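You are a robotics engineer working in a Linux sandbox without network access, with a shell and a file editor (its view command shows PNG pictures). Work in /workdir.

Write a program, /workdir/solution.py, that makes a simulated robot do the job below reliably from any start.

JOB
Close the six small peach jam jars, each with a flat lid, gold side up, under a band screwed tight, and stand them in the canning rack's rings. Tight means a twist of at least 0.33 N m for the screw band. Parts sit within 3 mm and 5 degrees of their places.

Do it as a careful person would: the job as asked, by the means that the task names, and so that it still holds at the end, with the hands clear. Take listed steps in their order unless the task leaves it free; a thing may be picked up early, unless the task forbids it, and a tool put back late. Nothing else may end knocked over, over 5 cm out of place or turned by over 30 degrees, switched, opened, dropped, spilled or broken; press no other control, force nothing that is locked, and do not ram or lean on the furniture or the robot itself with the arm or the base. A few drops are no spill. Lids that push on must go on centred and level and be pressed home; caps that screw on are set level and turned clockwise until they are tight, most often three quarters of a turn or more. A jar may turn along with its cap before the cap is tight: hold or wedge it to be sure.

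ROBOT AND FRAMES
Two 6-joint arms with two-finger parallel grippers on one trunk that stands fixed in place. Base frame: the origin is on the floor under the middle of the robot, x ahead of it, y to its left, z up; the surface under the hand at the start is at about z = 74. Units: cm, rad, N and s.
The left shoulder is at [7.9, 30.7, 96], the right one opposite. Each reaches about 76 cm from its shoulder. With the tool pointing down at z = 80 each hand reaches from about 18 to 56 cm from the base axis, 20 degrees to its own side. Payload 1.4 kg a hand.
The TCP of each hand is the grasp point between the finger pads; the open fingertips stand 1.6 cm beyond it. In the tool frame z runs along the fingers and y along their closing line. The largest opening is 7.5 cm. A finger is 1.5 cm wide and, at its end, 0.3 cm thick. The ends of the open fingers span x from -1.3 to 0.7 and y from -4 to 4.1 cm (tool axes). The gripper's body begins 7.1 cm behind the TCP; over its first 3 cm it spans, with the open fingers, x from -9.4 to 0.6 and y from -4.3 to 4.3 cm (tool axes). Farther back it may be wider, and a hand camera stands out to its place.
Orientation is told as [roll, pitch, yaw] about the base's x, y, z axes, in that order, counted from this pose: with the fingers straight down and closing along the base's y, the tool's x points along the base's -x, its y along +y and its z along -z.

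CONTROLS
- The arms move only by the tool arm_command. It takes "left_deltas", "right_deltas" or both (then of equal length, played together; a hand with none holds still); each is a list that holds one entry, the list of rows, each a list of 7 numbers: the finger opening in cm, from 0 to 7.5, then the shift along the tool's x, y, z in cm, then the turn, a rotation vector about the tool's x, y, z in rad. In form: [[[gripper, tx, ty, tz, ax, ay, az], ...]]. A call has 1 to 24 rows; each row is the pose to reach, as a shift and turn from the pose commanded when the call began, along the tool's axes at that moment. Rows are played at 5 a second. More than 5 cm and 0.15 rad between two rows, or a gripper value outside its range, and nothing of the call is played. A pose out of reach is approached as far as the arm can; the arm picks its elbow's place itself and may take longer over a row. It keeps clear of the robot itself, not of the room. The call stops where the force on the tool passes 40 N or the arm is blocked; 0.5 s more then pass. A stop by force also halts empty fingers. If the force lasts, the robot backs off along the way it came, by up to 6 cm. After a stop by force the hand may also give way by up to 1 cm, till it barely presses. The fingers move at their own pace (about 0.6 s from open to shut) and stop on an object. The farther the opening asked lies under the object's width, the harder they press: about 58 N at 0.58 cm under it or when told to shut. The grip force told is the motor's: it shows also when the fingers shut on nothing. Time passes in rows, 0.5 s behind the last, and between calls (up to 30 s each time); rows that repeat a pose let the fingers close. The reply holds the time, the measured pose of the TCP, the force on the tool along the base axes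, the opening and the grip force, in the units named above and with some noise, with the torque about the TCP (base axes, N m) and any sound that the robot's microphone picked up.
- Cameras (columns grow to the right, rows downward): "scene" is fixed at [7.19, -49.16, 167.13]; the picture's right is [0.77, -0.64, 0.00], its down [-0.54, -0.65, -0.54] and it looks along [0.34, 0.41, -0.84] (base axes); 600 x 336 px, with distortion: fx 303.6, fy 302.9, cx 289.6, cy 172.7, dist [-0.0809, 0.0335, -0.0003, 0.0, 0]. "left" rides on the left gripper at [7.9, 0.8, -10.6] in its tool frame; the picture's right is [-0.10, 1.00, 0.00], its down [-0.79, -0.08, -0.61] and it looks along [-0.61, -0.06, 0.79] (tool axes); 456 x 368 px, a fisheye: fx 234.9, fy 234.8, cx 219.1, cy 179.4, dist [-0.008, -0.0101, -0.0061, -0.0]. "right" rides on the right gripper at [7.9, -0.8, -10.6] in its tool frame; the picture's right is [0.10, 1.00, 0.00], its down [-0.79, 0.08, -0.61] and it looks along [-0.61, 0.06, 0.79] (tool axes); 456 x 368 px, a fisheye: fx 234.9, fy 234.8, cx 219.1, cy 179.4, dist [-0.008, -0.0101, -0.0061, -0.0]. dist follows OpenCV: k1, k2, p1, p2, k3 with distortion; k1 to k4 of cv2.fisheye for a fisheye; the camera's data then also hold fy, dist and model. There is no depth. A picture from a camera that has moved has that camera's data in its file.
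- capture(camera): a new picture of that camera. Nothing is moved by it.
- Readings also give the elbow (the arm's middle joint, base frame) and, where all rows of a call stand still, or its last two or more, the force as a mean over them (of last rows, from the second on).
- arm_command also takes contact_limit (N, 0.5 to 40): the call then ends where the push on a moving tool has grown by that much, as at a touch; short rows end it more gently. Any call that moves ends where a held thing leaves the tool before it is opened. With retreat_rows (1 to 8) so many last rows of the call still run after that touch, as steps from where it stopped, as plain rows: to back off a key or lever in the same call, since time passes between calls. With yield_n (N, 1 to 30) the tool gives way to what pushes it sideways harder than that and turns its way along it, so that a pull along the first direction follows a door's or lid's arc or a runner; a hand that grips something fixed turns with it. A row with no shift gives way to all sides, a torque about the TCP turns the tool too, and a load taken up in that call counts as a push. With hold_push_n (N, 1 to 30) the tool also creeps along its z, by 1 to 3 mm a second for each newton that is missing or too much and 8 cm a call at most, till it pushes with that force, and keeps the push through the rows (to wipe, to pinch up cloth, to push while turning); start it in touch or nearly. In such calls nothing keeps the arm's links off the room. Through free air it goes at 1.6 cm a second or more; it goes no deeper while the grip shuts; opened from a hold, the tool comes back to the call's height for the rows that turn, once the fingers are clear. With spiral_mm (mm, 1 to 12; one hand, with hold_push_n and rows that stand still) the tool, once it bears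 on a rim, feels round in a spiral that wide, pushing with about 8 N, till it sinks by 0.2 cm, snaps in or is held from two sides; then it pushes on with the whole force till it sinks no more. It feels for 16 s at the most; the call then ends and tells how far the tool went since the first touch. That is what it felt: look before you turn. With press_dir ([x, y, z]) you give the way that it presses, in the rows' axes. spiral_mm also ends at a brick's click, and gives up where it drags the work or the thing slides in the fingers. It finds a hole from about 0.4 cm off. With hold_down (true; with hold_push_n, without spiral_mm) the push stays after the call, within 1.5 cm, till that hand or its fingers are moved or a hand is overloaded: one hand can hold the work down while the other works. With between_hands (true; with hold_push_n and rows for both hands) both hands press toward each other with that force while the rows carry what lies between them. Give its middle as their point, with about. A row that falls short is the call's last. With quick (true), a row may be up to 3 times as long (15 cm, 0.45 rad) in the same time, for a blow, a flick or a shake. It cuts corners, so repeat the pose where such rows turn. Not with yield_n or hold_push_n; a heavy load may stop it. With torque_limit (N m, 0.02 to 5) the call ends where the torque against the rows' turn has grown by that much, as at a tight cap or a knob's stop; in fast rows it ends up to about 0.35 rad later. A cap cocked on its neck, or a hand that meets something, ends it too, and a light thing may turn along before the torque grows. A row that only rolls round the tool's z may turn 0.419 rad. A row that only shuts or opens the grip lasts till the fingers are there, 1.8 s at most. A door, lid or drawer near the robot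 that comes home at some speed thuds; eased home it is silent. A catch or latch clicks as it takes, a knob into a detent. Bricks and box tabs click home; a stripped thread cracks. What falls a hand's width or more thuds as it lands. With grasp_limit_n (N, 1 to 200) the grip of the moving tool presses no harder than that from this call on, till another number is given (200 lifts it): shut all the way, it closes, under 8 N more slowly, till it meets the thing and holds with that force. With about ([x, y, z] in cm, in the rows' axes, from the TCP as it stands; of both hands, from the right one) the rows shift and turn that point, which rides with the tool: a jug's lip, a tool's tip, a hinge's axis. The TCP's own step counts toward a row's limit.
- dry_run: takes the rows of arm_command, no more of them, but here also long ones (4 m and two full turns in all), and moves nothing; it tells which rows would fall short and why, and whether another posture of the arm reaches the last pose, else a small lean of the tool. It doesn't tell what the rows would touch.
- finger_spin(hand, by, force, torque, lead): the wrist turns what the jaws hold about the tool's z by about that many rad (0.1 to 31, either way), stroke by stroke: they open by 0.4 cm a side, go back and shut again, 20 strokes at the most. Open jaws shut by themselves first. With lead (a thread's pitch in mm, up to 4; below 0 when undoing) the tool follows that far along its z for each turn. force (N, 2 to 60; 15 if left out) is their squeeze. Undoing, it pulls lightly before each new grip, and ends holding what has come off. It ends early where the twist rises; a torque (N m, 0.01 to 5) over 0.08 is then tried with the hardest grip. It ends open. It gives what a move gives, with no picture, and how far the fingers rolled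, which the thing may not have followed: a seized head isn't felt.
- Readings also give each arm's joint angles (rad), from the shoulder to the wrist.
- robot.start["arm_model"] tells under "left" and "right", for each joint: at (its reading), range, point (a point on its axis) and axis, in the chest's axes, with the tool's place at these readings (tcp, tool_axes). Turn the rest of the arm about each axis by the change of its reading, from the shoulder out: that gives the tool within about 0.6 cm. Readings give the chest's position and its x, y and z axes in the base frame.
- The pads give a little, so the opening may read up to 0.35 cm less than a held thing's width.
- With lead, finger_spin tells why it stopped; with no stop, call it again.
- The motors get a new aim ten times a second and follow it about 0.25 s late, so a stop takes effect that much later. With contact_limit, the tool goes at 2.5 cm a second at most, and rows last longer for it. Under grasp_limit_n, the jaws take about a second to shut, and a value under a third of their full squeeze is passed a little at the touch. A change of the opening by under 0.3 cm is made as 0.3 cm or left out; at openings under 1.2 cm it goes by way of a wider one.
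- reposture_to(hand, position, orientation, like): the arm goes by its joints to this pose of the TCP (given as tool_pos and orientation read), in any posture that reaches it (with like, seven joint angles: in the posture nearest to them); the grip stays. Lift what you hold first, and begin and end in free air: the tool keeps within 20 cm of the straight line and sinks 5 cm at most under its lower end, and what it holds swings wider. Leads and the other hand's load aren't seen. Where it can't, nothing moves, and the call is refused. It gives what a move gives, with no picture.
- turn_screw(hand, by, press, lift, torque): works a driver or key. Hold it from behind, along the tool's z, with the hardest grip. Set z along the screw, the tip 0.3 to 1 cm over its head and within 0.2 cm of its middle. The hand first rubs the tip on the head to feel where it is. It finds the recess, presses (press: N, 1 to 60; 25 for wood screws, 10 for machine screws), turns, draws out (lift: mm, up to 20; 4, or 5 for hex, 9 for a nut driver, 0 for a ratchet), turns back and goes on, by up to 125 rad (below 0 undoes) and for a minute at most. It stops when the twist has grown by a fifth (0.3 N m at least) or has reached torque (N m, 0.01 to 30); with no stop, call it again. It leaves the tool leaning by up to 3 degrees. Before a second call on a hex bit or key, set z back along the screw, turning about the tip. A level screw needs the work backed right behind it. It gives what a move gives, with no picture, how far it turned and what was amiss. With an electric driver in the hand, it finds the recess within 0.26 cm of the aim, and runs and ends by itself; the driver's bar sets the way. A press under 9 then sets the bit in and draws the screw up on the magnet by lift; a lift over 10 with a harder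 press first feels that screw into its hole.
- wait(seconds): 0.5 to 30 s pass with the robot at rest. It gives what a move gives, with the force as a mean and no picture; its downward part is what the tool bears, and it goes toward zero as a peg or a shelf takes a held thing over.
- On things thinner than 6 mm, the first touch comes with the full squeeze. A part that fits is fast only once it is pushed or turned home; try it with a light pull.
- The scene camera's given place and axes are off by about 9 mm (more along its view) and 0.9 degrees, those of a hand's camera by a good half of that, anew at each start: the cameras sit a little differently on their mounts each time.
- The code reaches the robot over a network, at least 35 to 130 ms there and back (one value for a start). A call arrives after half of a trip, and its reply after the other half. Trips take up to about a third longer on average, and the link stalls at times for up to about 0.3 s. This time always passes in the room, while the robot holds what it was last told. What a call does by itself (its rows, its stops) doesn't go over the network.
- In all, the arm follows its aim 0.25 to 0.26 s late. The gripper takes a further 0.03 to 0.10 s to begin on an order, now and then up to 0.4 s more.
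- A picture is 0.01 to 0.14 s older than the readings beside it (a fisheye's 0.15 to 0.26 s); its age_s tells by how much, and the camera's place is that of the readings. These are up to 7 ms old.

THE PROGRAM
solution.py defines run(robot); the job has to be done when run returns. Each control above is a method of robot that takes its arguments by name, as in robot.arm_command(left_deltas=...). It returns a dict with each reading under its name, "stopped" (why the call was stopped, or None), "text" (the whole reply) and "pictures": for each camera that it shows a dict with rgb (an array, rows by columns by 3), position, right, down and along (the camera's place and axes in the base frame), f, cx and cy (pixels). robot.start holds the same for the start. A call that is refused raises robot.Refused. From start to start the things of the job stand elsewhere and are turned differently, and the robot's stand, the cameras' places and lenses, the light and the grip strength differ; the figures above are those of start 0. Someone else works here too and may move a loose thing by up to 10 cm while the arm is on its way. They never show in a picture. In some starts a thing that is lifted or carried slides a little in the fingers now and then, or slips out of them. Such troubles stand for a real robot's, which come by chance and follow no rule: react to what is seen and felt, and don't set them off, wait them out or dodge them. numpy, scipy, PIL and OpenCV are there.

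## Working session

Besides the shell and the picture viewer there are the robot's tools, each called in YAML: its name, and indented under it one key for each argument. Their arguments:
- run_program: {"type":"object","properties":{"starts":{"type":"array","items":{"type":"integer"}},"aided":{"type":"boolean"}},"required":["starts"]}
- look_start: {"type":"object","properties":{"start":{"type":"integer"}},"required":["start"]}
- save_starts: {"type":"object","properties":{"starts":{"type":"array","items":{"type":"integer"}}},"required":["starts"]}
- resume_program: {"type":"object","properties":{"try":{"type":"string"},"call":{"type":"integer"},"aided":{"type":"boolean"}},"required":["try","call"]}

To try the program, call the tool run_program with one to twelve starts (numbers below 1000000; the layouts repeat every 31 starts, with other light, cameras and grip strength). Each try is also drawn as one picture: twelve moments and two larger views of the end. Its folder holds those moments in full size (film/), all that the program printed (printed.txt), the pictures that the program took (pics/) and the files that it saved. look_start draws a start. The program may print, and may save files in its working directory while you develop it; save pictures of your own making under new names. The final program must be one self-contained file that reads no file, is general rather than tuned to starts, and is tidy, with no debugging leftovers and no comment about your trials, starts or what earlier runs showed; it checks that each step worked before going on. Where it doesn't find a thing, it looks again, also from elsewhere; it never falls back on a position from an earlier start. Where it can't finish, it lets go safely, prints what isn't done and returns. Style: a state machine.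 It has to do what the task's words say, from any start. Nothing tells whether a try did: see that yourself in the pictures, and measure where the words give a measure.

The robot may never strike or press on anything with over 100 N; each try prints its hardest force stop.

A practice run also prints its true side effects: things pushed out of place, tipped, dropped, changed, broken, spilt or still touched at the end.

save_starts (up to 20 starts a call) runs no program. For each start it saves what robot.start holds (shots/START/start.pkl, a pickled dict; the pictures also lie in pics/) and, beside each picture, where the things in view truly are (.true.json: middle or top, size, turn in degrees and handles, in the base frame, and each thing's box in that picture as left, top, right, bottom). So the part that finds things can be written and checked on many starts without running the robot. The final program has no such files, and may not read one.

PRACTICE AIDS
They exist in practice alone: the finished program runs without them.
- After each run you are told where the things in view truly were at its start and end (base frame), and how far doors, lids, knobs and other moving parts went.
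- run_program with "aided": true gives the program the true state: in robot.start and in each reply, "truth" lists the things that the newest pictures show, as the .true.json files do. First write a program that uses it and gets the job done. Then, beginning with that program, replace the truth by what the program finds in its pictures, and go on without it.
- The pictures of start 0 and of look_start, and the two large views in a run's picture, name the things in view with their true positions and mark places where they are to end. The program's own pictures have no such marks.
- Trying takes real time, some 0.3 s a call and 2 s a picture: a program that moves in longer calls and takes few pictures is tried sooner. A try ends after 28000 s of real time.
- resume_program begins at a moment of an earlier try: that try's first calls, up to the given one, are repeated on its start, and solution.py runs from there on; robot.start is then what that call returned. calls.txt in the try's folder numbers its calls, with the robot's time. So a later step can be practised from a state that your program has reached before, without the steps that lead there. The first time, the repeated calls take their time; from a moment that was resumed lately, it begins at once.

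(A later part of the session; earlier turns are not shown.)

run_program:
  starts: [0,2,5,9,1,4,8,10,15,16,17,19]
  aided: true

```text
start 0: the program ran to its end; ended at 350 s after 171 calls; force stops 0; side effects: none; picture: runs/059_start0/film.png
truly, at the start (base frame, cm): canning rack middle [51.3, 3.7, 75.6], turned -88.0 degrees; small peach jam jar middle [43.5, 56.7, 78.9], turned 111.0 degrees; flat jam lid middle [42.4, -21.0, 76.0], turned -178.0 degrees; small peach jam jar middle [72.5, 40.2, 78.9], turned -143.0 degrees; flat jam lid middle [42.7, -31.0, 76.0], turned -178.0 degrees; small peach jam jar middle [37.0, 28.5, 78.9], turned 84.0 degrees; flat jam lid middle [43.0, -41.0, 76.0], turned -178.0 degrees; small peach jam jar middle [60.8, 51.6, 78.9], turned 48.0 degrees; flat jam lid middle [52.4, -20.7, 76.0], turned -178.0 degrees; small peach jam jar middle [49.4, 27.3, 78.9], turned 119.0 degrees; flat jam lid middle [52.7, -30.7, 76.0], turned -178.0 degrees; small peach jam jar middle [61.7, 30.3, 78.9], turned -105.0 degrees; flat jam lid middle [53.0, -40.7, 76.0], turned -178.0 degrees; screw band middle [31.4, -6.5, 74.8], turned 176.0 degrees; screw band middle [52.5, 40.7, 74.8], turned 164.0 degrees; screw band middle [31.6, -17.4, 74.8], turned 177.0 degrees
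truly, at the end (base frame, cm): canning rack middle [51.3, 3.7, 75.6], turned -88.0 degrees; small peach jam jar middle [43.5, 56.7, 78.9], turned 111.0 degrees; flat jam lid middle [42.4, -21.0, 76.0], turned -178.0 degrees; small peach jam jar middle [72.5, 40.2, 78.9], turned -143.0 degrees; flat jam lid middle [42.7, -31.0, 76.0], turned -178.0 degrees; small peach jam jar middle [29.9, 3.9, 78.9], turned 35.0 degrees; flat jam lid middle [43.0, -41.0, 76.0], turned -178.0 degrees; small peach jam jar middle [60.8, 51.6, 78.9], turned 48.0 degrees; flat jam lid middle [52.4, -20.7, 76.0], turned -178.0 degrees; small peach jam jar middle [49.4, 27.3, 78.9], turned 119.0 degrees; flat jam lid middle [52.7, -30.7, 76.0], turned -178.0 degrees; small peach jam jar middle [61.7, 30.3, 78.9], turned -105.0 degrees; flat jam lid middle [53.0, -40.7, 76.0], turned -178.0 degrees; screw band middle [31.4, -6.5, 74.8], turned 176.0 degrees; screw band middle [52.5, 40.7, 74.8], turned 164.0 degrees; screw band middle [31.6, -17.4, 74.8], turned 177.0 degrees
59 x: drop open jar [55.68  7.56 79.64] off ring 3.7
171 x: end [('open jar', array([30.16,  3.65, 74.  ]), False)] 0
171 calls 171 setbacks 0 cpu 19

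start 2: the program ran to its end; ended at 344 s after 172 calls; force stops 0; side effects: none; picture: runs/059_start2/film.png
truly, at the start (base frame, cm): canning rack middle [44.7, 15.6, 75.6], turned -7.0 degrees; small peach jam jar middle [62.7, 56.6, 78.9], turned -141.0 degrees; flat jam lid middle [48.5, -8.3, 76.0], turned 171.0 degrees; small peach jam jar middle [42.8, 59.6, 78.9], turned 41.0 degrees; flat jam lid middle [46.9, -18.1, 76.0], turned 171.0 degrees; small peach jam jar middle [41.0, 32.4, 78.9], turned -174.0 degrees; flat jam lid middle [45.3, -28.0, 76.0], turned 171.0 degrees; small peach jam jar middle [48.9, 48.2, 78.9], turned 90.0 degrees; flat jam lid middle [58.4, -9.9, 76.0], turned 171.0 degrees; small peach jam jar middle [61.7, 33.9, 78.9], turned -87.0 degrees; flat jam lid middle [56.8, -19.8, 76.0], turned 171.0 degrees; small peach jam jar middle [52.4, 35.7, 78.9], turned 82.0 degrees; flat jam lid middle [55.1, -29.6, 76.0], turned 171.0 degrees; screw band middle [33.2, -6.1, 74.8], turned -104.0 degrees; screw band middle [30.2, 32.2, 74.8], turned -79.0 degrees; screw band middle [31.2, -26.3, 74.8], turned -179.0 degrees
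truly, at the end (base frame, cm): canning rack middle [44.7, 15.6, 75.6], turned -7.0 degrees; small peach jam jar middle [62.7, 56.6, 78.9], turned -141.0 degrees; flat jam lid middle [48.5, -8.3, 76.0], turned 171.0 degrees; flat jam lid middle [46.9, -18.1, 76.0], turned 171.0 degrees; small peach jam jar middle [33.3, -16.3, 78.9], turned 122.0 degrees; flat jam lid middle [45.3, -28.0, 76.0], turned 171.0 degrees; small peach jam jar middle [48.9, 48.2, 78.9], turned 90.0 degrees; flat jam lid middle [58.4, -9.9, 76.0], turned 171.0 degrees; small peach jam jar middle [61.7, 33.9, 78.9], turned -87.0 degrees; flat jam lid middle [56.8, -19.8, 76.0], turned 171.0 degrees; small peach jam jar middle [52.4, 35.7, 78.9], turned 82.0 degrees; flat jam lid middle [55.1, -29.6, 76.0], turned 171.0 degrees; screw band middle [33.2, -6.1, 74.8], turned -104.0 degrees; screw band middle [30.2, 32.2, 74.8], turned -79.0 degrees; screw band middle [31.2, -26.3, 74.8], turned -179.0 degrees; screw band middle [35.0, 42.3, 74.8], turned -169.0 degrees
59 x: drop open jar [37.61 13.1  80.89] off ring 3.9
172 x: end [('open jar', array([51.42, 35.95, 74.  ]), False)] 0
172 calls 172 setbacks 0 cpu 13

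start 5: the program ran to its end; ended at 335 s after 171 calls; force stops 0; side effects: none; picture: runs/059_start5/film.png
truly, at the start (base frame, cm): canning rack middle [48.6, 8.7, 75.6], turned -89.0 degrees; small peach jam jar middle [51.3, 44.0, 78.9], turned 32.0 degrees; flat jam lid middle [44.2, -16.8, 76.0], turned 176.0 degrees; small peach jam jar middle [30.8, 16.5, 78.9], turned -146.0 degrees; flat jam lid middle [43.5, -26.8, 76.0], turned 176.0 degrees; small peach jam jar middle [63.6, 18.4, 78.9], turned -176.0 degrees; flat jam lid middle [42.7, -36.8, 76.0], turned 176.0 degrees; small peach jam jar middle [65.2, 59.5, 78.9], turned 154.0 degrees; flat jam lid middle [54.2, -17.6, 76.0], turned 176.0 degrees; small peach jam jar middle [63.3, 33.3, 78.9], turned 124.0 degrees; flat jam lid middle [53.5, -27.5, 76.0], turned 176.0 degrees; small peach jam jar middle [48.8, 30.9, 78.9], turned -163.0 degrees; flat jam lid middle [52.7, -37.5, 76.0], turned 176.0 degrees; screw band middle [30.5, -8.2, 74.8], turned 151.0 degrees; screw band middle [32.0, 28.4, 74.8], turned -8.0 degrees; screw band middle [30.5, -22.0, 74.8], turned 100.0 degrees
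truly, at the end (base frame, cm): canning rack middle [48.6, 8.7, 75.6], turned -89.0 degrees; small peach jam jar middle [51.3, 44.0, 78.9], turned 32.0 degrees; flat jam lid middle [44.2, -16.8, 76.0], turned 176.0 degrees; small peach jam jar middle [29.9, 4.9, 78.9], turned -163.0 degrees; flat jam lid middle [43.5, -26.8, 76.0], turned 176.0 degrees; small peach jam jar middle [63.6, 18.4, 78.9], turned -176.0 degrees; flat jam lid middle [42.7, -36.8, 76.0], turned 176.0 degrees; small peach jam jar middle [65.2, 59.5, 78.9], turned 154.0 degrees; flat jam lid middle [54.2, -17.6, 76.0], turned 176.0 degrees; small peach jam jar middle [63.3, 33.3, 78.9], turned 124.0 degrees; flat jam lid middle [53.5, -27.5, 76.0], turned 176.0 degrees; small peach jam jar middle [48.8, 30.9, 78.9], turned -163.0 degrees; flat jam lid middle [52.7, -37.5, 76.0], turned 176.0 degrees; screw band middle [30.5, -8.2, 74.8], turned 151.0 degrees; screw band middle [32.0, 28.4, 74.8], turned -8.0 degrees; screw band middle [30.5, -22.0, 74.8], turned 100.0 degrees
62 x: drop open jar [56.85  6.65 79.5 ] off ring 3.8
171 x: end [('open jar', array([64.13, 18.89, 74.  ]), False), ('open jar', array([30.43,  4.95, 74.  ]), False)] 0
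171 calls 171 setbacks 0 cpu 13

start 9: the program ran to its end; ended at 473 s after 244 calls; force stops 0; side effects: none; picture: runs/059_start9/film.png
truly, at the start (base frame, cm): canning rack middle [50.4, 9.1, 75.6], turned -91.0 degrees; small peach jam jar middle [46.2, 53.7, 78.9], turned 160.0 degrees; flat jam lid middle [47.3, -13.7, 76.0], turned 178.0 degrees; small peach jam jar middle [43.6, 42.7, 78.9], turned -171.0 degrees; flat jam lid middle [47.0, -23.7, 76.0], turned 178.0 degrees; small peach jam jar middle [48.2, 32.6, 78.9], turned 177.0 degrees; flat jam lid middle [46.6, -33.6, 76.0], turned 178.0 degrees; small peach jam jar middle [70.9, 57.5, 78.9], turned 153.0 degrees; flat jam lid middle [57.3, -14.0, 76.0], turned 178.0 degrees; small peach jam jar middle [57.1, 44.9, 78.9], turned -96.0 degrees; flat jam lid middle [56.9, -24.0, 76.0], turned 178.0 degrees; small peach jam jar middle [33.3, 13.0, 78.9], turned -115.0 degrees; flat jam lid middle [56.6, -34.0, 76.0], turned 178.0 degrees; screw band middle [28.0, -14.3, 74.8], turned -142.0 degrees; screw band middle [33.3, 27.9, 74.8], turned 178.0 degrees; screw band middle [33.0, 0.6, 74.8], turned -133.0 degrees
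truly, at the end (base frame, cm): canning rack middle [50.4, 9.1, 75.6], turned -90.0 degrees; small peach jam jar middle [46.2, 53.7, 78.9], turned 160.0 degrees; flat jam lid middle [47.3, -13.7, 76.0], turned 178.0 degrees; small peach jam jar middle [43.6, 42.7, 78.9], turned -171.0 degrees; flat jam lid middle [47.0, -23.7, 76.0], turned 178.0 degrees; small peach jam jar middle [48.2, 32.6, 78.9], turned 177.0 degrees; flat jam lid middle [46.6, -33.6, 76.0], turned 178.0 degrees; small peach jam jar middle [70.9, 57.5, 78.9], turned 153.0 degrees; flat jam lid middle [57.3, -14.0, 76.0], turned 178.0 degrees; small peach jam jar middle [57.1, 44.9, 78.9], turned -96.0 degrees; flat jam lid middle [56.9, -24.0, 76.0], turned 178.0 degrees; small peach jam jar middle [37.5, -11.5, 78.9], turned -139.0 degrees; flat jam lid middle [56.6, -34.0, 76.0], turned 178.0 degrees; screw band middle [28.0, -14.3, 74.8], turned -142.0 degrees; screw band middle [33.3, 27.9, 74.8], turned 178.0 degrees; screw band middle [33.0, 0.6, 74.8], turned -133.0 degrees
59 x: stopped in row 13 (left hand): the held thing left the tool; the commanded pose is now the measured one
179 x: shift the open jar is not where it was
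244 x: end [] 0
244 calls 244 setbacks 1 cpu 25

start 1: the program ran to its end; ended at 776 s after 438 calls; force stops 0; side effects: none; picture: runs/059_start1/film.png
truly, at the start (base frame, cm): canning rack middle [55.3, 13.9, 75.6], turned -92.0 degrees; small peach jam jar middle [48.9, 67.7, 78.9], turned -177.0 degrees; flat jam lid middle [49.9, -12.9, 76.0], turned -157.0 degrees; small peach jam jar middle [56.4, 49.6, 78.9], turned 75.0 degrees; flat jam lid middle [53.9, -22.1, 76.0], turned -157.0 degrees; small peach jam jar middle [35.6, 18.1, 78.9], turned -60.0 degrees; flat jam lid middle [57.8, -31.3, 76.0], turned -157.0 degrees; small peach jam jar middle [63.6, 64.4, 78.9], turned 80.0 degrees; flat jam lid middle [59.1, -8.9, 76.0], turned -157.0 degrees; small peach jam jar middle [62.0, 37.5, 78.9], turned -158.0 degrees; flat jam lid middle [63.1, -18.1, 76.0], turned -157.0 degrees; small peach jam jar middle [52.2, 37.4, 78.9], turned -3.0 degrees; flat jam lid middle [67.0, -27.3, 76.0], turned -157.0 degrees; screw band middle [35.5, -8.3, 74.8], turned 175.0 degrees; screw band middle [35.9, 33.7, 74.8], turned -51.0 degrees; screw band middle [38.0, 2.0, 74.8], turned 16.0 degrees
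truly, at the end (base frame, cm): canning rack middle [55.3, 13.9, 75.6], turned -92.0 degrees; small peach jam jar middle [48.9, 67.7, 78.9], turned -177.0 degrees; flat jam lid middle [59.9, 4.1, 84.3], turned 126.0 degrees; small peach jam jar middle [56.4, 49.6, 78.9], turned 75.0 degrees; flat jam lid middle [53.9, -22.1, 76.0], turned -157.0 degrees; small peach jam jar middle [59.8, 4.1, 79.4], turned -154.0 degrees; flat jam lid middle [57.8, -31.3, 76.0], turned -157.0 degrees; small peach jam jar middle [63.6, 64.4, 78.9], turned 80.0 degrees; flat jam lid middle [59.1, -8.9, 76.0], turned -157.0 degrees; small peach jam jar middle [62.0, 37.5, 78.9], turned -158.0 degrees; flat jam lid middle [63.1, -18.1, 76.0], turned -157.0 degrees; small peach jam jar middle [35.0, -23.4, 78.9], turned -74.0 degrees; flat jam lid middle [67.0, -27.3, 76.0], turned -157.0 degrees; screw band middle [35.5, -8.3, 74.8], turned 175.0 degrees; screw band middle [35.9, 33.7, 74.8], turned -51.0 degrees; screw band middle [43.0, 48.1, 74.8], turned 7.0 degrees
183 x: drop closed jar [47.6  14.93 79.89] off ring 2.8
438 x: end [('closed jar', array([59.85,  4.41, 74.39]), False)] 0
438 calls 438 setbacks 0 cpu 16

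start 4: the program ran to its end; ended at 678 s after 357 calls; force stops 0; side effects: none; picture: runs/059_start4/film.png
truly, at the start (base frame, cm): canning rack middle [52.5, 9.8, 75.6], turned -93.0 degrees; small peach jam jar middle [45.2, 34.0, 78.9], turned 19.0 degrees; flat jam lid middle [52.4, -13.7, 76.0], turned 177.0 degrees; small peach jam jar middle [45.4, 47.3, 78.9], turned -166.0 degrees; flat jam lid middle [51.8, -23.7, 76.0], turned 177.0 degrees; small peach jam jar middle [30.8, 47.1, 78.9], turned -111.0 degrees; flat jam lid middle [51.2, -33.7, 76.0], turned 177.0 degrees; small peach jam jar middle [61.4, 34.0, 78.9], turned -175.0 degrees; flat jam lid middle [62.4, -14.3, 76.0], turned 177.0 degrees; small peach jam jar middle [72.3, 44.3, 78.9], turned -103.0 degrees; flat jam lid middle [61.8, -24.3, 76.0], turned 177.0 degrees; small peach jam jar middle [29.2, 33.1, 78.9], turned 6.0 degrees; flat jam lid middle [61.2, -34.3, 76.0], turned 177.0 degrees; screw band middle [31.2, -8.4, 74.8], turned -150.0 degrees; screw band middle [31.2, 13.0, 74.8], turned 23.0 degrees; screw band middle [38.0, -41.6, 74.8], turned -1.0 degrees
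truly, at the end (base frame, cm): canning rack middle [52.4, 9.9, 75.6], turned -93.0 degrees; small peach jam jar middle [35.5, -21.8, 78.9], turned -52.0 degrees; flat jam lid middle [52.4, -13.7, 76.0], turned 177.0 degrees; small peach jam jar middle [45.4, 47.3, 78.9], turned -166.0 degrees; flat jam lid middle [51.8, -23.7, 76.0], turned 177.0 degrees; small peach jam jar middle [30.8, 47.1, 78.9], turned -111.0 degrees; flat jam lid middle [57.7, 19.3, 84.3], turned 132.0 degrees; small peach jam jar middle [61.4, 34.0, 78.9], turned -175.0 degrees; flat jam lid middle [62.4, -14.3, 76.0], turned 177.0 degrees; small peach jam jar middle [72.3, 44.3, 78.9], turned -103.0 degrees; flat jam lid middle [61.8, -24.3, 76.0], turned 177.0 degrees; small peach jam jar middle [57.6, 19.3, 79.4], turned 175.0 degrees; flat jam lid middle [61.2, -34.3, 76.0], turned 177.0 degrees; screw band middle [31.2, -8.4, 74.8], turned -150.0 degrees; screw band middle [31.2, 13.0, 74.8], turned 23.0 degrees; screw band middle [38.0, -41.6, 74.8], turned -1.0 degrees
177 x: drop closed jar [49.01 -0.73 80.33] off ring 3.3
357 x: end [('closed jar', array([56.37, 19.27, 74.39]), False)] 0
357 calls 357 setbacks 0 cpu 22

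start 8: the program ran to its end; ended at 882 s after 464 calls; force stops 0; side effects: none; picture: runs/059_start8/film.png
truly, at the start (base frame, cm): canning rack middle [44.8, 2.9, 75.6], turned 179.0 degrees; small peach jam jar middle [50.6, 56.9, 78.9], turned -178.0 degrees; flat jam lid middle [49.8, -22.8, 76.0], turned -158.0 degrees; small peach jam jar middle [51.6, 36.7, 78.9], turned -120.0 degrees; flat jam lid middle [53.5, -32.1, 76.0], turned -158.0 degrees; small peach jam jar middle [66.0, 32.6, 78.9], turned -88.0 degrees; flat jam lid middle [57.2, -41.3, 76.0], turned -158.0 degrees; small peach jam jar middle [72.4, 43.9, 78.9], turned -59.0 degrees; flat jam lid middle [59.1, -19.1, 76.0], turned -158.0 degrees; small peach jam jar middle [47.8, 20.1, 78.9], turned -139.0 degrees; flat jam lid middle [62.8, -28.3, 76.0], turned -158.0 degrees; small peach jam jar middle [62.5, 20.0, 78.9], turned 151.0 degrees; flat jam lid middle [66.5, -37.6, 76.0], turned -158.0 degrees; screw band middle [39.1, -16.0, 74.8], turned -180.0 degrees; screw band middle [36.2, 29.5, 74.8], turned 84.0 degrees; screw band middle [38.6, -26.7, 74.8], turned 154.0 degrees
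truly, at the end (base frame, cm): canning rack middle [44.8, 2.8, 75.6], turned 178.0 degrees; small peach jam jar middle [50.6, 56.9, 78.9], turned -178.0 degrees; small peach jam jar middle [34.1, -29.5, 78.9], turned 165.0 degrees; flat jam lid middle [54.6, 7.3, 84.3], turned 129.0 degrees; small peach jam jar middle [66.0, 32.6, 78.9], turned -88.0 degrees; flat jam lid middle [57.2, -41.3, 76.0], turned -158.0 degrees; small peach jam jar middle [72.4, 43.9, 78.9], turned -59.0 degrees; flat jam lid middle [59.1, -19.1, 76.0], turned -158.0 degrees; small peach jam jar middle [71.5, 14.6, 77.3], turned -137.0 degrees; flat jam lid middle [62.8, -28.3, 76.0], turned -158.0 degrees; small peach jam jar middle [54.6, 7.4, 79.4], turned 48.0 degrees; flat jam lid middle [66.5, -37.6, 76.0], turned -158.0 degrees; screw band middle [39.1, -16.0, 74.8], turned -180.0 degrees; screw band middle [36.2, 29.5, 74.8], turned 84.0 degrees; screw band middle [74.6, 11.3, 77.6], turned 28.0 degrees; screw band middle [38.7, 42.9, 74.8], turned 24.0 degrees
179 x: drop closed jar [52.1   9.3  80.17] off ring 2.7
464 x: end [('closed jar', array([54.2 ,  7.46, 74.45]), False)] 0
464 calls 464 setbacks 0 cpu 18

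start 10: the program ran to its end; ended at 669 s after 349 calls; force stops 0; side effects: none; picture: runs/059_start10/film.png
truly, at the start (base frame, cm): canning rack middle [43.4, 9.0, 75.6], turned -1.0 degrees; small peach jam jar middle [46.5, 52.9, 78.9], turned -151.0 degrees; flat jam lid middle [44.4, -18.7, 76.0], turned 167.0 degrees; small peach jam jar middle [42.9, 37.3, 78.9], turned -178.0 degrees; flat jam lid middle [42.1, -28.4, 76.0], turned 167.0 degrees; small peach jam jar middle [46.3, 27.1, 78.9], turned 88.0 degrees; flat jam lid middle [39.9, -38.2, 76.0], turned 167.0 degrees; small peach jam jar middle [65.9, 47.4, 78.9], turned -37.0 degrees; flat jam lid middle [54.1, -20.9, 76.0], turned 167.0 degrees; small peach jam jar middle [52.5, 39.9, 78.9], turned 180.0 degrees; flat jam lid middle [51.9, -30.6, 76.0], turned 167.0 degrees; small peach jam jar middle [62.9, 28.5, 78.9], turned -150.0 degrees; flat jam lid middle [49.7, -40.4, 76.0], turned 167.0 degrees; screw band middle [27.4, -8.0, 74.8], turned 34.0 degrees; screw band middle [33.3, 24.0, 74.8], turned -175.0 degrees; screw band middle [48.2, -7.7, 74.8], turned 157.0 degrees
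truly, at the end (base frame, cm): canning rack middle [43.3, 9.0, 75.6], turned -1.0 degrees; small peach jam jar middle [46.5, 52.9, 78.9], turned -151.0 degrees; flat jam lid middle [44.2, -19.0, 76.0], turned 168.0 degrees; small peach jam jar middle [28.8, -22.2, 78.9], turned 103.0 degrees; flat jam lid middle [42.1, -28.7, 76.0], turned 168.0 degrees; small peach jam jar middle [52.9, 13.8, 79.4], turned -165.0 degrees; flat jam lid middle [52.9, 13.8, 84.3], turned 14.0 degrees; small peach jam jar middle [65.9, 47.4, 78.9], turned -37.0 degrees; flat jam lid middle [54.0, -21.1, 76.0], turned 168.0 degrees; small peach jam jar middle [52.5, 39.9, 78.9], turned 180.0 degrees; flat jam lid middle [51.9, -30.9, 76.0], turned 168.0 degrees; small peach jam jar middle [62.9, 28.5, 78.9], turned -150.0 degrees; flat jam lid middle [49.8, -40.6, 76.0], turned 168.0 degrees; screw band middle [27.4, -8.0, 74.8], turned 34.0 degrees; screw band middle [33.3, 24.0, 74.8], turned -175.0 degrees; screw band middle [44.4, -11.9, 74.8], turned 165.0 degrees
176 x: drop closed jar [54.53  4.04 81.11] off ring 2.5
349 x: end [('closed jar', array([52.07, 13.72, 74.45]), False)] 0
349 calls 349 setbacks 0 cpu 24

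start 15: the program ran to its end; ended at 814 s after 430 calls; force stops 0; side effects: none; picture: runs/059_start15/film.png
truly, at the start (base frame, cm): canning rack middle [49.8, 19.9, 75.6], turned -94.0 degrees; small peach jam jar middle [57.7, 56.9, 78.9], turned -162.0 degrees; flat jam lid middle [48.1, -5.6, 76.0], turned -174.0 degrees; small peach jam jar middle [66.1, 68.0, 78.9], turned 38.0 degrees; flat jam lid middle [49.1, -15.5, 76.0], turned -174.0 degrees; small peach jam jar middle [31.0, 12.6, 78.9], turned 126.0 degrees; flat jam lid middle [50.2, -25.5, 76.0], turned -174.0 degrees; small peach jam jar middle [59.6, 44.1, 78.9], turned -22.0 degrees; flat jam lid middle [58.0, -4.5, 76.0], turned -174.0 degrees; small peach jam jar middle [46.7, 70.5, 78.9], turned -176.0 degrees; flat jam lid middle [59.1, -14.5, 76.0], turned -174.0 degrees; small peach jam jar middle [39.0, 46.3, 78.9], turned 41.0 degrees; flat jam lid middle [60.2, -24.4, 76.0], turned -174.0 degrees; screw band middle [32.6, -0.3, 74.8], turned -48.0 degrees; screw band middle [30.4, 29.8, 74.8], turned 28.0 degrees; screw band middle [37.1, -13.4, 74.8], turned 178.0 degrees
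truly, at the end (base frame, cm): canning rack middle [49.8, 19.9, 75.6], turned -94.0 degrees; small peach jam jar middle [57.7, 56.9, 78.9], turned -162.0 degrees; flat jam lid middle [48.1, -5.6, 76.0], turned -174.0 degrees; small peach jam jar middle [66.1, 68.0, 78.9], turned 38.0 degrees; flat jam lid middle [49.1, -15.5, 76.0], turned -174.0 degrees; small peach jam jar middle [55.1, 29.3, 79.4], turned 53.0 degrees; flat jam lid middle [55.1, 29.3, 84.3], turned 176.0 degrees; small peach jam jar middle [59.6, 44.1, 78.9], turned -22.0 degrees; flat jam lid middle [58.0, -4.5, 76.0], turned -174.0 degrees; small peach jam jar middle [46.7, 70.5, 78.9], turned -176.0 degrees; flat jam lid middle [59.1, -14.5, 76.0], turned -174.0 degrees; small peach jam jar middle [31.5, -15.2, 78.9], turned -46.0 degrees; flat jam lid middle [60.2, -24.4, 76.0], turned -174.0 degrees; screw band middle [32.6, -0.3, 74.8], turned -48.0 degrees; screw band middle [30.4, 29.8, 74.8], turned 28.0 degrees; screw band middle [55.1, 29.3, 83.9], turned -119.0 degrees
108 x: put_band the band has moved
242 x: drop closed jar [48.18  8.19 79.34] off ring 4.1
430 x: end [('closed jar', array([55.68, 29.49, 74.46]), False)] 0
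430 calls 430 setbacks 1 cpu 43

start 16: the program ran to its end; ended at 861 s after 474 calls; force stops 0; side effects: none; picture: runs/059_start16/film.png
truly, at the start (base frame, cm): canning rack middle [43.9, 4.8, 75.6], turned -90.0 degrees; small peach jam jar middle [47.7, 55.6, 78.9], turned 179.0 degrees; flat jam lid middle [43.4, -19.0, 76.0], turned -174.0 degrees; small peach jam jar middle [63.6, 48.6, 78.9], turned 21.0 degrees; flat jam lid middle [44.5, -29.0, 76.0], turned -174.0 degrees; small peach jam jar middle [41.7, 45.5, 78.9], turned -113.0 degrees; flat jam lid middle [45.5, -38.9, 76.0], turned -174.0 degrees; small peach jam jar middle [62.3, 24.8, 78.9], turned 83.0 degrees; flat jam lid middle [53.4, -18.0, 76.0], turned -174.0 degrees; small peach jam jar middle [53.4, 40.2, 78.9], turned 1.0 degrees; flat jam lid middle [54.4, -27.9, 76.0], turned -174.0 degrees; small peach jam jar middle [45.9, 28.0, 78.9], turned 179.0 degrees; flat jam lid middle [55.5, -37.9, 76.0], turned -174.0 degrees; screw band middle [29.9, -17.4, 74.8], turned -166.0 degrees; screw band middle [27.6, -4.0, 74.8], turned -49.0 degrees; screw band middle [29.5, -28.3, 74.8], turned 3.0 degrees
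truly, at the end (base frame, cm): canning rack middle [43.9, 4.8, 75.6], turned -90.0 degrees; small peach jam jar middle [47.7, 55.6, 78.9], turned 179.0 degrees; flat jam lid middle [43.4, -19.0, 76.0], turned -174.0 degrees; small peach jam jar middle [63.6, 48.6, 78.9], turned 21.0 degrees; flat jam lid middle [48.8, -4.9, 84.3], turned 134.0 degrees; small peach jam jar middle [41.7, 45.5, 78.9], turned -113.0 degrees; flat jam lid middle [45.5, -38.9, 76.0], turned -174.0 degrees; small peach jam jar middle [62.3, 24.8, 78.9], turned 83.0 degrees; flat jam lid middle [53.4, -18.0, 76.0], turned -174.0 degrees; small peach jam jar middle [53.4, 40.2, 78.9], turned 1.0 degrees; flat jam lid middle [54.4, -27.9, 76.0], turned -174.0 degrees; small peach jam jar middle [48.8, -5.0, 79.4], turned 24.0 degrees; flat jam lid middle [55.5, -37.9, 76.0], turned -174.0 degrees; screw band middle [29.9, -17.4, 74.8], turned -166.0 degrees; screw band middle [27.6, -4.0, 74.8], turned -49.0 degrees; screw band middle [48.8, -5.0, 83.9], turned 58.0 degrees
173 x: drop closed jar [45.1   6.9  79.75] off ring 4.0
474 x: end [('closed jar', array([49.07, -4.4 , 74.53]), False)] 0
474 calls 474 setbacks 0 cpu 17

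start 17: the program ran to its end; ended at 678 s after 376 calls; force stops 0; side effects: none; picture: runs/059_start17/film.png
truly, at the start (base frame, cm): canning rack middle [48.5, -0.9, 75.6], turned -89.0 degrees; small peach jam jar middle [50.4, 42.5, 78.9], turned 120.0 degrees; flat jam lid middle [50.6, -25.9, 76.0], turned 179.0 degrees; small peach jam jar middle [39.0, 30.4, 78.9], turned 72.0 degrees; flat jam lid middle [50.6, -35.9, 76.0], turned 179.0 degrees; small peach jam jar middle [64.6, 28.1, 78.9], turned 172.0 degrees; flat jam lid middle [50.5, -45.9, 76.0], turned 179.0 degrees; small peach jam jar middle [67.4, 42.9, 78.9], turned -19.0 degrees; flat jam lid middle [60.6, -26.0, 76.0], turned 179.0 degrees; small peach jam jar middle [52.2, 31.0, 78.9], turned -179.0 degrees; flat jam lid middle [60.6, -36.0, 76.0], turned 179.0 degrees; small peach jam jar middle [53.3, 21.9, 78.9], turned 178.0 degrees; flat jam lid middle [60.5, -46.0, 76.0], turned 179.0 degrees; screw band middle [32.1, -11.8, 74.8], turned 25.0 degrees; screw band middle [32.9, 1.8, 74.8], turned -178.0 degrees; screw band middle [38.8, -26.6, 74.8], turned -96.0 degrees
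truly, at the end (base frame, cm): canning rack middle [48.4, -0.9, 75.6], turned -89.0 degrees; small peach jam jar middle [50.4, 42.5, 78.9], turned 120.0 degrees; flat jam lid middle [53.1, 8.9, 84.3], turned 95.0 degrees; small peach jam jar middle [53.2, 8.9, 79.4], turned -94.0 degrees; flat jam lid middle [50.6, -35.9, 76.0], turned 179.0 degrees; small peach jam jar middle [64.6, 28.1, 78.9], turned 172.0 degrees; flat jam lid middle [50.5, -45.9, 76.0], turned 179.0 degrees; small peach jam jar middle [67.4, 42.9, 78.9], turned -19.0 degrees; flat jam lid middle [60.6, -26.0, 76.0], turned 179.0 degrees; small peach jam jar middle [52.2, 31.0, 78.9], turned -179.0 degrees; flat jam lid middle [60.6, -36.0, 76.0], turned 179.0 degrees; small peach jam jar middle [31.3, -21.2, 78.9], turned 109.0 degrees; flat jam lid middle [60.5, -46.0, 76.0], turned 179.0 degrees; screw band middle [32.1, -11.8, 74.8], turned 25.0 degrees; screw band middle [32.9, 1.8, 74.8], turned -178.0 degrees; screw band middle [38.8, -26.6, 74.8], turned -96.0 degrees
170 x: drop closed jar [53.73 -3.97 80.25] off ring 3.4
376 x: end [('closed jar', array([53.35,  9.2 , 74.39]), False)] 0
376 calls 376 setbacks 0 cpu 17

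start 19: the program ran to its end; ended at 921 s after 460 calls; force stops 0; side effects: none; picture: runs/059_start19/film.png
truly, at the start (base frame, cm): canning rack middle [44.1, -2.1, 75.6], turned 179.0 degrees; small peach jam jar middle [50.7, 34.9, 78.9], turned 179.0 degrees; flat jam lid middle [55.5, -25.9, 76.0], turned -180.0 degrees; small peach jam jar middle [67.5, 27.9, 78.9], turned 145.0 degrees; flat jam lid middle [55.6, -35.9, 76.0], turned -180.0 degrees; small peach jam jar middle [47.3, 14.2, 78.9], turned -160.0 degrees; flat jam lid middle [55.6, -45.9, 76.0], turned -180.0 degrees; small peach jam jar middle [77.9, 36.0, 78.9], turned 86.0 degrees; flat jam lid middle [65.5, -25.9, 76.0], turned -180.0 degrees; small peach jam jar middle [56.7, 46.8, 78.9], turned 103.0 degrees; flat jam lid middle [65.6, -35.9, 76.0], turned -180.0 degrees; small peach jam jar middle [32.9, 29.5, 78.9], turned 11.0 degrees; flat jam lid middle [65.6, -45.9, 76.0], turned -180.0 degrees; screw band middle [36.8, -19.4, 74.8], turned -7.0 degrees; screw band middle [34.1, 16.5, 74.8], turned 24.0 degrees; screw band middle [35.8, -38.5, 74.8], turned 171.0 degrees
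truly, at the end (base frame, cm): canning rack middle [44.1, -2.2, 75.6], turned 179.0 degrees; small peach jam jar middle [50.7, 34.9, 78.9], turned 179.0 degrees; small peach jam jar middle [67.5, 27.9, 78.9], turned 145.0 degrees; flat jam lid middle [55.6, -35.9, 76.0], turned -180.0 degrees; small peach jam jar middle [47.6, -1.3, 80.2], turned -20.0 degrees; flat jam lid middle [55.6, -45.9, 76.0], turned -180.0 degrees; small peach jam jar middle [77.9, 36.0, 78.9], turned 86.0 degrees; flat jam lid middle [65.5, -25.9, 76.0], turned -180.0 degrees; small peach jam jar middle [56.7, 46.8, 78.9], turned 103.0 degrees; flat jam lid middle [65.6, -35.9, 76.0], turned -180.0 degrees; small peach jam jar middle [32.9, 29.5, 78.9], turned 11.0 degrees; flat jam lid middle [65.6, -45.9, 76.0], turned -180.0 degrees; screw band middle [36.8, -19.4, 74.8], turned -7.0 degrees; screw band middle [34.1, 16.5, 74.8], turned 24.0 degrees; screw band middle [50.7, -4.2, 78.7], turned -138.0 degrees; screw band middle [58.1, 15.9, 74.8], turned -80.0 degrees
189 x: drop closed jar [42.14  5.26 79.91] off ring 3.0
280 x: raise_jar the fallen jar is not where it was
377 x: raise_jar stopped in row 5 (left hand): the held thing left the tool; the commanded pose is now the measured one
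460 x: end [('closed jar', array([46.94, -1.52, 74.  ]), True)] 0
460 calls 460 setbacks 2 cpu 62
```

```bash
cd /workdir; ls runs | tail -12; cat tmp/tr.sh; for s in 8 19; do echo == $s; cat runs/059_start$s/printed.txt; done; tmp/tr.sh 059_start8 175 330 | cut -c1-170 | grep -v "overview\|follow" | head -70
```

```text
059_start0
059_start1
059_start10
059_start15
059_start16
059_start17
059_start19
059_start2
059_start4
059_start5
059_start8
059_start9
#!/bin/bash
# tr.sh run from to [grep-v pattern]
awk -v a=${2:-0} -v b=${3:-99999} '{n=$1+0; if($1 ~ /^[0-9]+$/) k=n} k>=a && k<=b' /workdir/runs/$1/trace.txt | grep -Ev "${4:-^$}" | sed -E 's/  +/ /g; s/\[ /[/g; s/ \]/]/g; s/true-est /T/; s/([ \[-])0\./\1./g; s/\/1\.00//; s/ t0$//; s/(\.[0-9]{2})[0-9]+/\1/g' | cut -c1-150
== 8
179 x: drop closed jar [52.1   9.3  80.17] off ring 2.7
464 x: end [('closed jar', array([54.2 ,  7.46, 74.45]), False)] 0
464 calls 464 setbacks 0 cpu 18
== 19
189 x: drop closed jar [42.14  5.26 79.91] off ring 3.0
280 x: raise_jar the fallen jar is not where it was
377 x: raise_jar stopped in row 5 (left hand): the held thing left the tool; the commanded pose is now the measured one
460 x: end [('closed jar', array([46.94, -1.52, 74.  ]), True)] 0
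460 calls 460 setbacks 2 cpu 62
 176 grasp [32.97 -35.02 74.28] F[.8 -.4 -.7] M[-.08 -.07 .04] w7.06
 178 lift [33.1 -35.04 76.69] F[.6 .1 -4.9] M[.05 . -.02] w7.06
x: drop closed jar [52.1 9.3 80.17] off ring 2.7
 180 release [52.1 9.3 80.17] F[-1.8 -.8 -5.7] M[.01 . .01] w7.06
186 SURVEY 
 224 standing JAR d[.13 -.14 -.06] s1.00 T[.3 .02 .06]
 224 standing JAR d[.03 .07 -.1] s0.93 T[.41 -.2 .1]
 224 standing JAR d[-.04 .11 -.07] s0.98 T[.48 -.23 .07]
 224 standing JAR d[.06 -. .06] s0.83 T[.08 -.21 -.06]
 224 standing JAR d[-.42 -.04 -.1] s0.73 T[.56 -.17 .1]
 224 standing JAR d[-.26 -.08 -.07] s0.67 T[.41 -.13 .07]
 224 standing JAR d[.18 .14 -.15] s0.90 T[.56 -.28 .15]
 224 standing JAR d[-.22 -.08 -.07] s0.93 T[.97 -.07 .07]
 224 standing JAR d[.21 .06 -.03] s0.76 T[.53 -.21 .03]
 224 standing JAR d[.2 -.06 -.1] s1.00 T[.24 -.12 .1]
 224 standing JAR d[.23 .12 -.16] s0.83 T[.21 -.3 .16]
 224 standing JAR d[.09 -.01 -.17] s0.78 T[.34 -.17 .17]
 224 standing JAR d[.18 -.12 -.07] s0.83 T[.19 -.17 .07]
 224 standing JAR d[.03 .08 -.1] s0.84 T[.33 -.36 .1]
 224 standing JAR d[.22 .07 -.15] s0.84 T[.15 -.36 .15]
 268 standing JAR d[.17 -.18 -.01] s0.94 T[.31 . .01]
 268 standing JAR d[.12 .26 -.2] s0.87 T[.36 -.44 .2]
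 268 standing JAR d[.16 . -.16] s0.88 T[.33 -.18 .16]
 268 standing JAR d[.1 -.16 -.07] s0.98 T[.3 -.13 .07]
 268 standing JAR d[-.16 .23 -.08] s0.93 T[.56 -.52 .08]
 268 standing JAR d[.16 -.17 -.1] s1.00 T[.23 -.12 .1]
 268 standing JAR d[.04 -.2 .03] s0.80 T[.13 -.01 -.03]
 268 standing JAR d[.09 -. .07] s0.85 T[.09 -.21 -.07]
 268 standing JAR d[-.37 -.05 -.12] s0.72 T[.55 -.16 .12]
 268 standing JAR d[.12 .03 -.06] s1.00 T[.59 -.19 .06]
 268 standing JAR d[.15 .13 -.16] s0.90 T[.56 -.29 .16]
 268 standing JAR d[-.25 -.09 -.08] s0.95 T[.96 -.07 .08]
 268 standing JAR d[.25 -.07 -.07] s0.83 T[.18 -.17 .07]
 268 standing JAR d[-.06 .26 -.16] s0.79 T[.49 -.49 .16]
 268 standing JAR d[.1 .13 -.1] s0.84 T[.34 -.36 .1]
 268 fit_fall CLOSED_ON_SIDE d[-.18 -.32 -.03] s0.73 tilt 1.58 T[2.89 -3.5 -3.86] t87
 268 fit_fall CLOSED_ON_SIDE d[.04 -.05 -.] s0.77 tilt 1.54 T[2.67 -3.76 -3.89] t87
 268 fit_fall CLOSED_ON_SIDE d[.04 .26 -.02] s0.69 tilt 1.57 T[2.67 -4.07 -3.87] t87
 268 fit_fall CLOSED_ON_SIDE d[.1 -.07 -.02] s0.76 tilt 1.59 T[2.82 -3.45 -3.84] t87
 268 fit_fall CLOSED_ON_SIDE d[.3 .22 .01] s0.76 tilt 1.55 T[2.62 -3.74 -3.87] t87
 268 fit_fall CLOSED_ON_SIDE d[.34 .5 -.01] s0.69 tilt 1.59 T[2.58 -4.02 -3.85] t87
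 268 fit_fall CLOSED_ON_SIDE d[-.54 -.15 -.02] s0.65 tilt 1.45 T[3.47 -4.09 -3.87] t87
 268 fit_fall CLOSED_ON_SIDE d[-.1 -.16 .] s0.76 tilt 1.44 T[3.03 -4.08 -3.89] t87
 268 fit_fall CLOSED_ON_SIDE d[-.14 .01 -.01] s0.79 tilt 1.37 T[3.07 -4.25 -3.88] t87
 268 fit_fall CLOSED_ON_SIDE d[.04 -.39 -.03] s0.72 tilt 1.58 T[2.91 -3.51 -3.87] t87
 268 fit_fall CLOSED_ON_SIDE d[.23 -.1 .] s0.79 tilt 1.53 T[2.72 -3.81 -3.9] t87
 268 fit_fall CLOSED_ON_SIDE d[-.07 .15 -.01] s0.73 tilt 1.46 T[3.02 -4.05 -3.89] t87
 268 fit_fall CLOSED_ON_SIDE d[-.94 -.41 -.02] s0.70 tilt 1.49 T[3.3 -4.01 -3.87] t87
 268 fit_fall CLOSED_ON_SIDE d[-.6 -.14 .02] s0.53 tilt 1.46 T[2.96 -4.28 -3.9] t87
 268 fit_fall CLOSED_ON_SIDE d[-.07 -.04 -.01] s0.51 tilt 1.47 T[2.43 -4.39 -3.88] t87
 268 fit_fall CLOSED_ON_SIDE d[-1.08 1.48 -.] s0.32 tilt 1.10 T[2.6 -4.53 -3.51] t87
 268 fit_fall CLOSED_ON_SIDE d[-.68 .9 -.03] s0.59 tilt 1.12 T[2.2 -3.96 -3.48] t87
 268 fit_fall CLOSED_ON_SIDE d[-.32 .7 -.04] s0.69 tilt 1.14 T[1.84 -3.75 -3.47] t87
 268 fit_fall CLOSED_ON_SIDE d[.19 .72 .] s0.24 tilt 1.13 T[1.48 -4.44 -3.49] t87
 268 fit_fall CLOSED_ON_SIDE d[-.47 .23 -.02] s0.57 tilt 1.12 T[2.14 -3.95 -3.46] t87
 268 fit_fall CLOSED_ON_SIDE d[-.17 .14 -.03] s0.66 tilt 1.16 T[1.84 -3.86 -3.46] t87
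 268 fit_fall CLOSED_ON_SIDE d[1.63 .33 -.] s0.21 tilt 1.07 T[.73 -4.6 -3.5] t87
 268 fit_fall CLOSED_ON_SIDE d[.06 -.03 -.01] s0.55 tilt 1.06 T[2.3 -4.24 -3.49] t87
 268 fit_fall CLOSED_ON_SIDE d[.18 .2 -.03] s0.62 tilt 1.12 T[2.19 -4.48 -3.47] t87
 268 fit_fall CLOSED_ON_SIDE d[-1.54 -.16 .] s0.34 tilt 1.45 T[-4.27 2.83 -3.91] t87
 268 fit_fall CLOSED_ON_SIDE d[.25 -.5 .02] s0.43 tilt 1.47 T[-6.06 3.17 -3.93] t87
 268 fit_fall CLOSED_ON_SIDE d[-.19 -.02 .01] s0.57 tilt 1.43 T[-5.62 2.7 -3.91] t87
 268 fit_fall CLOSED_ON_SIDE d[-.52 .34 -.] s0.38 tilt 1.50 T[3.86 -3.41 -3.91] t87
 268 fit_fall CLOSED_ON_SIDE d[.57 .71 .01] s0.78 tilt 1.52 T[2.77 -3.79 -3.91] t87
 268 fit_fall CLOSED_ON_SIDE d[.39 .78 .01] s0.65 tilt 1.49 T[2.95 -3.85 -3.92] t87
 268 fit_fall CLOSED_ON_SIDE d[.04 -.02 -.02] s0.74 tilt 1.59 T[2.78 -3.43 -3.82] t87
 268 fit_fall CLOSED_ON_SIDE d[.23 .29 .01] s0.77 tilt 1.55 T[2.59 -3.74 -3.86] t87
 268 fit_fall CLOSED_ON_SIDE d[.27 .58 -.01] s0.70 tilt 1.60 T[2.54 -4.03 -3.84] t87
 268 fit_fall CLOSED_ON_SIDE d[-.18 -.31 -.03] s0.71 tilt 1.58 T[2.91 -3.5 -3.87] t87
 268 fit_fall CLOSED_ON_SIDE d[.04 -.04 -.] s0.76 tilt 1.54 T[2.69 -3.77 -3.9] t87
```

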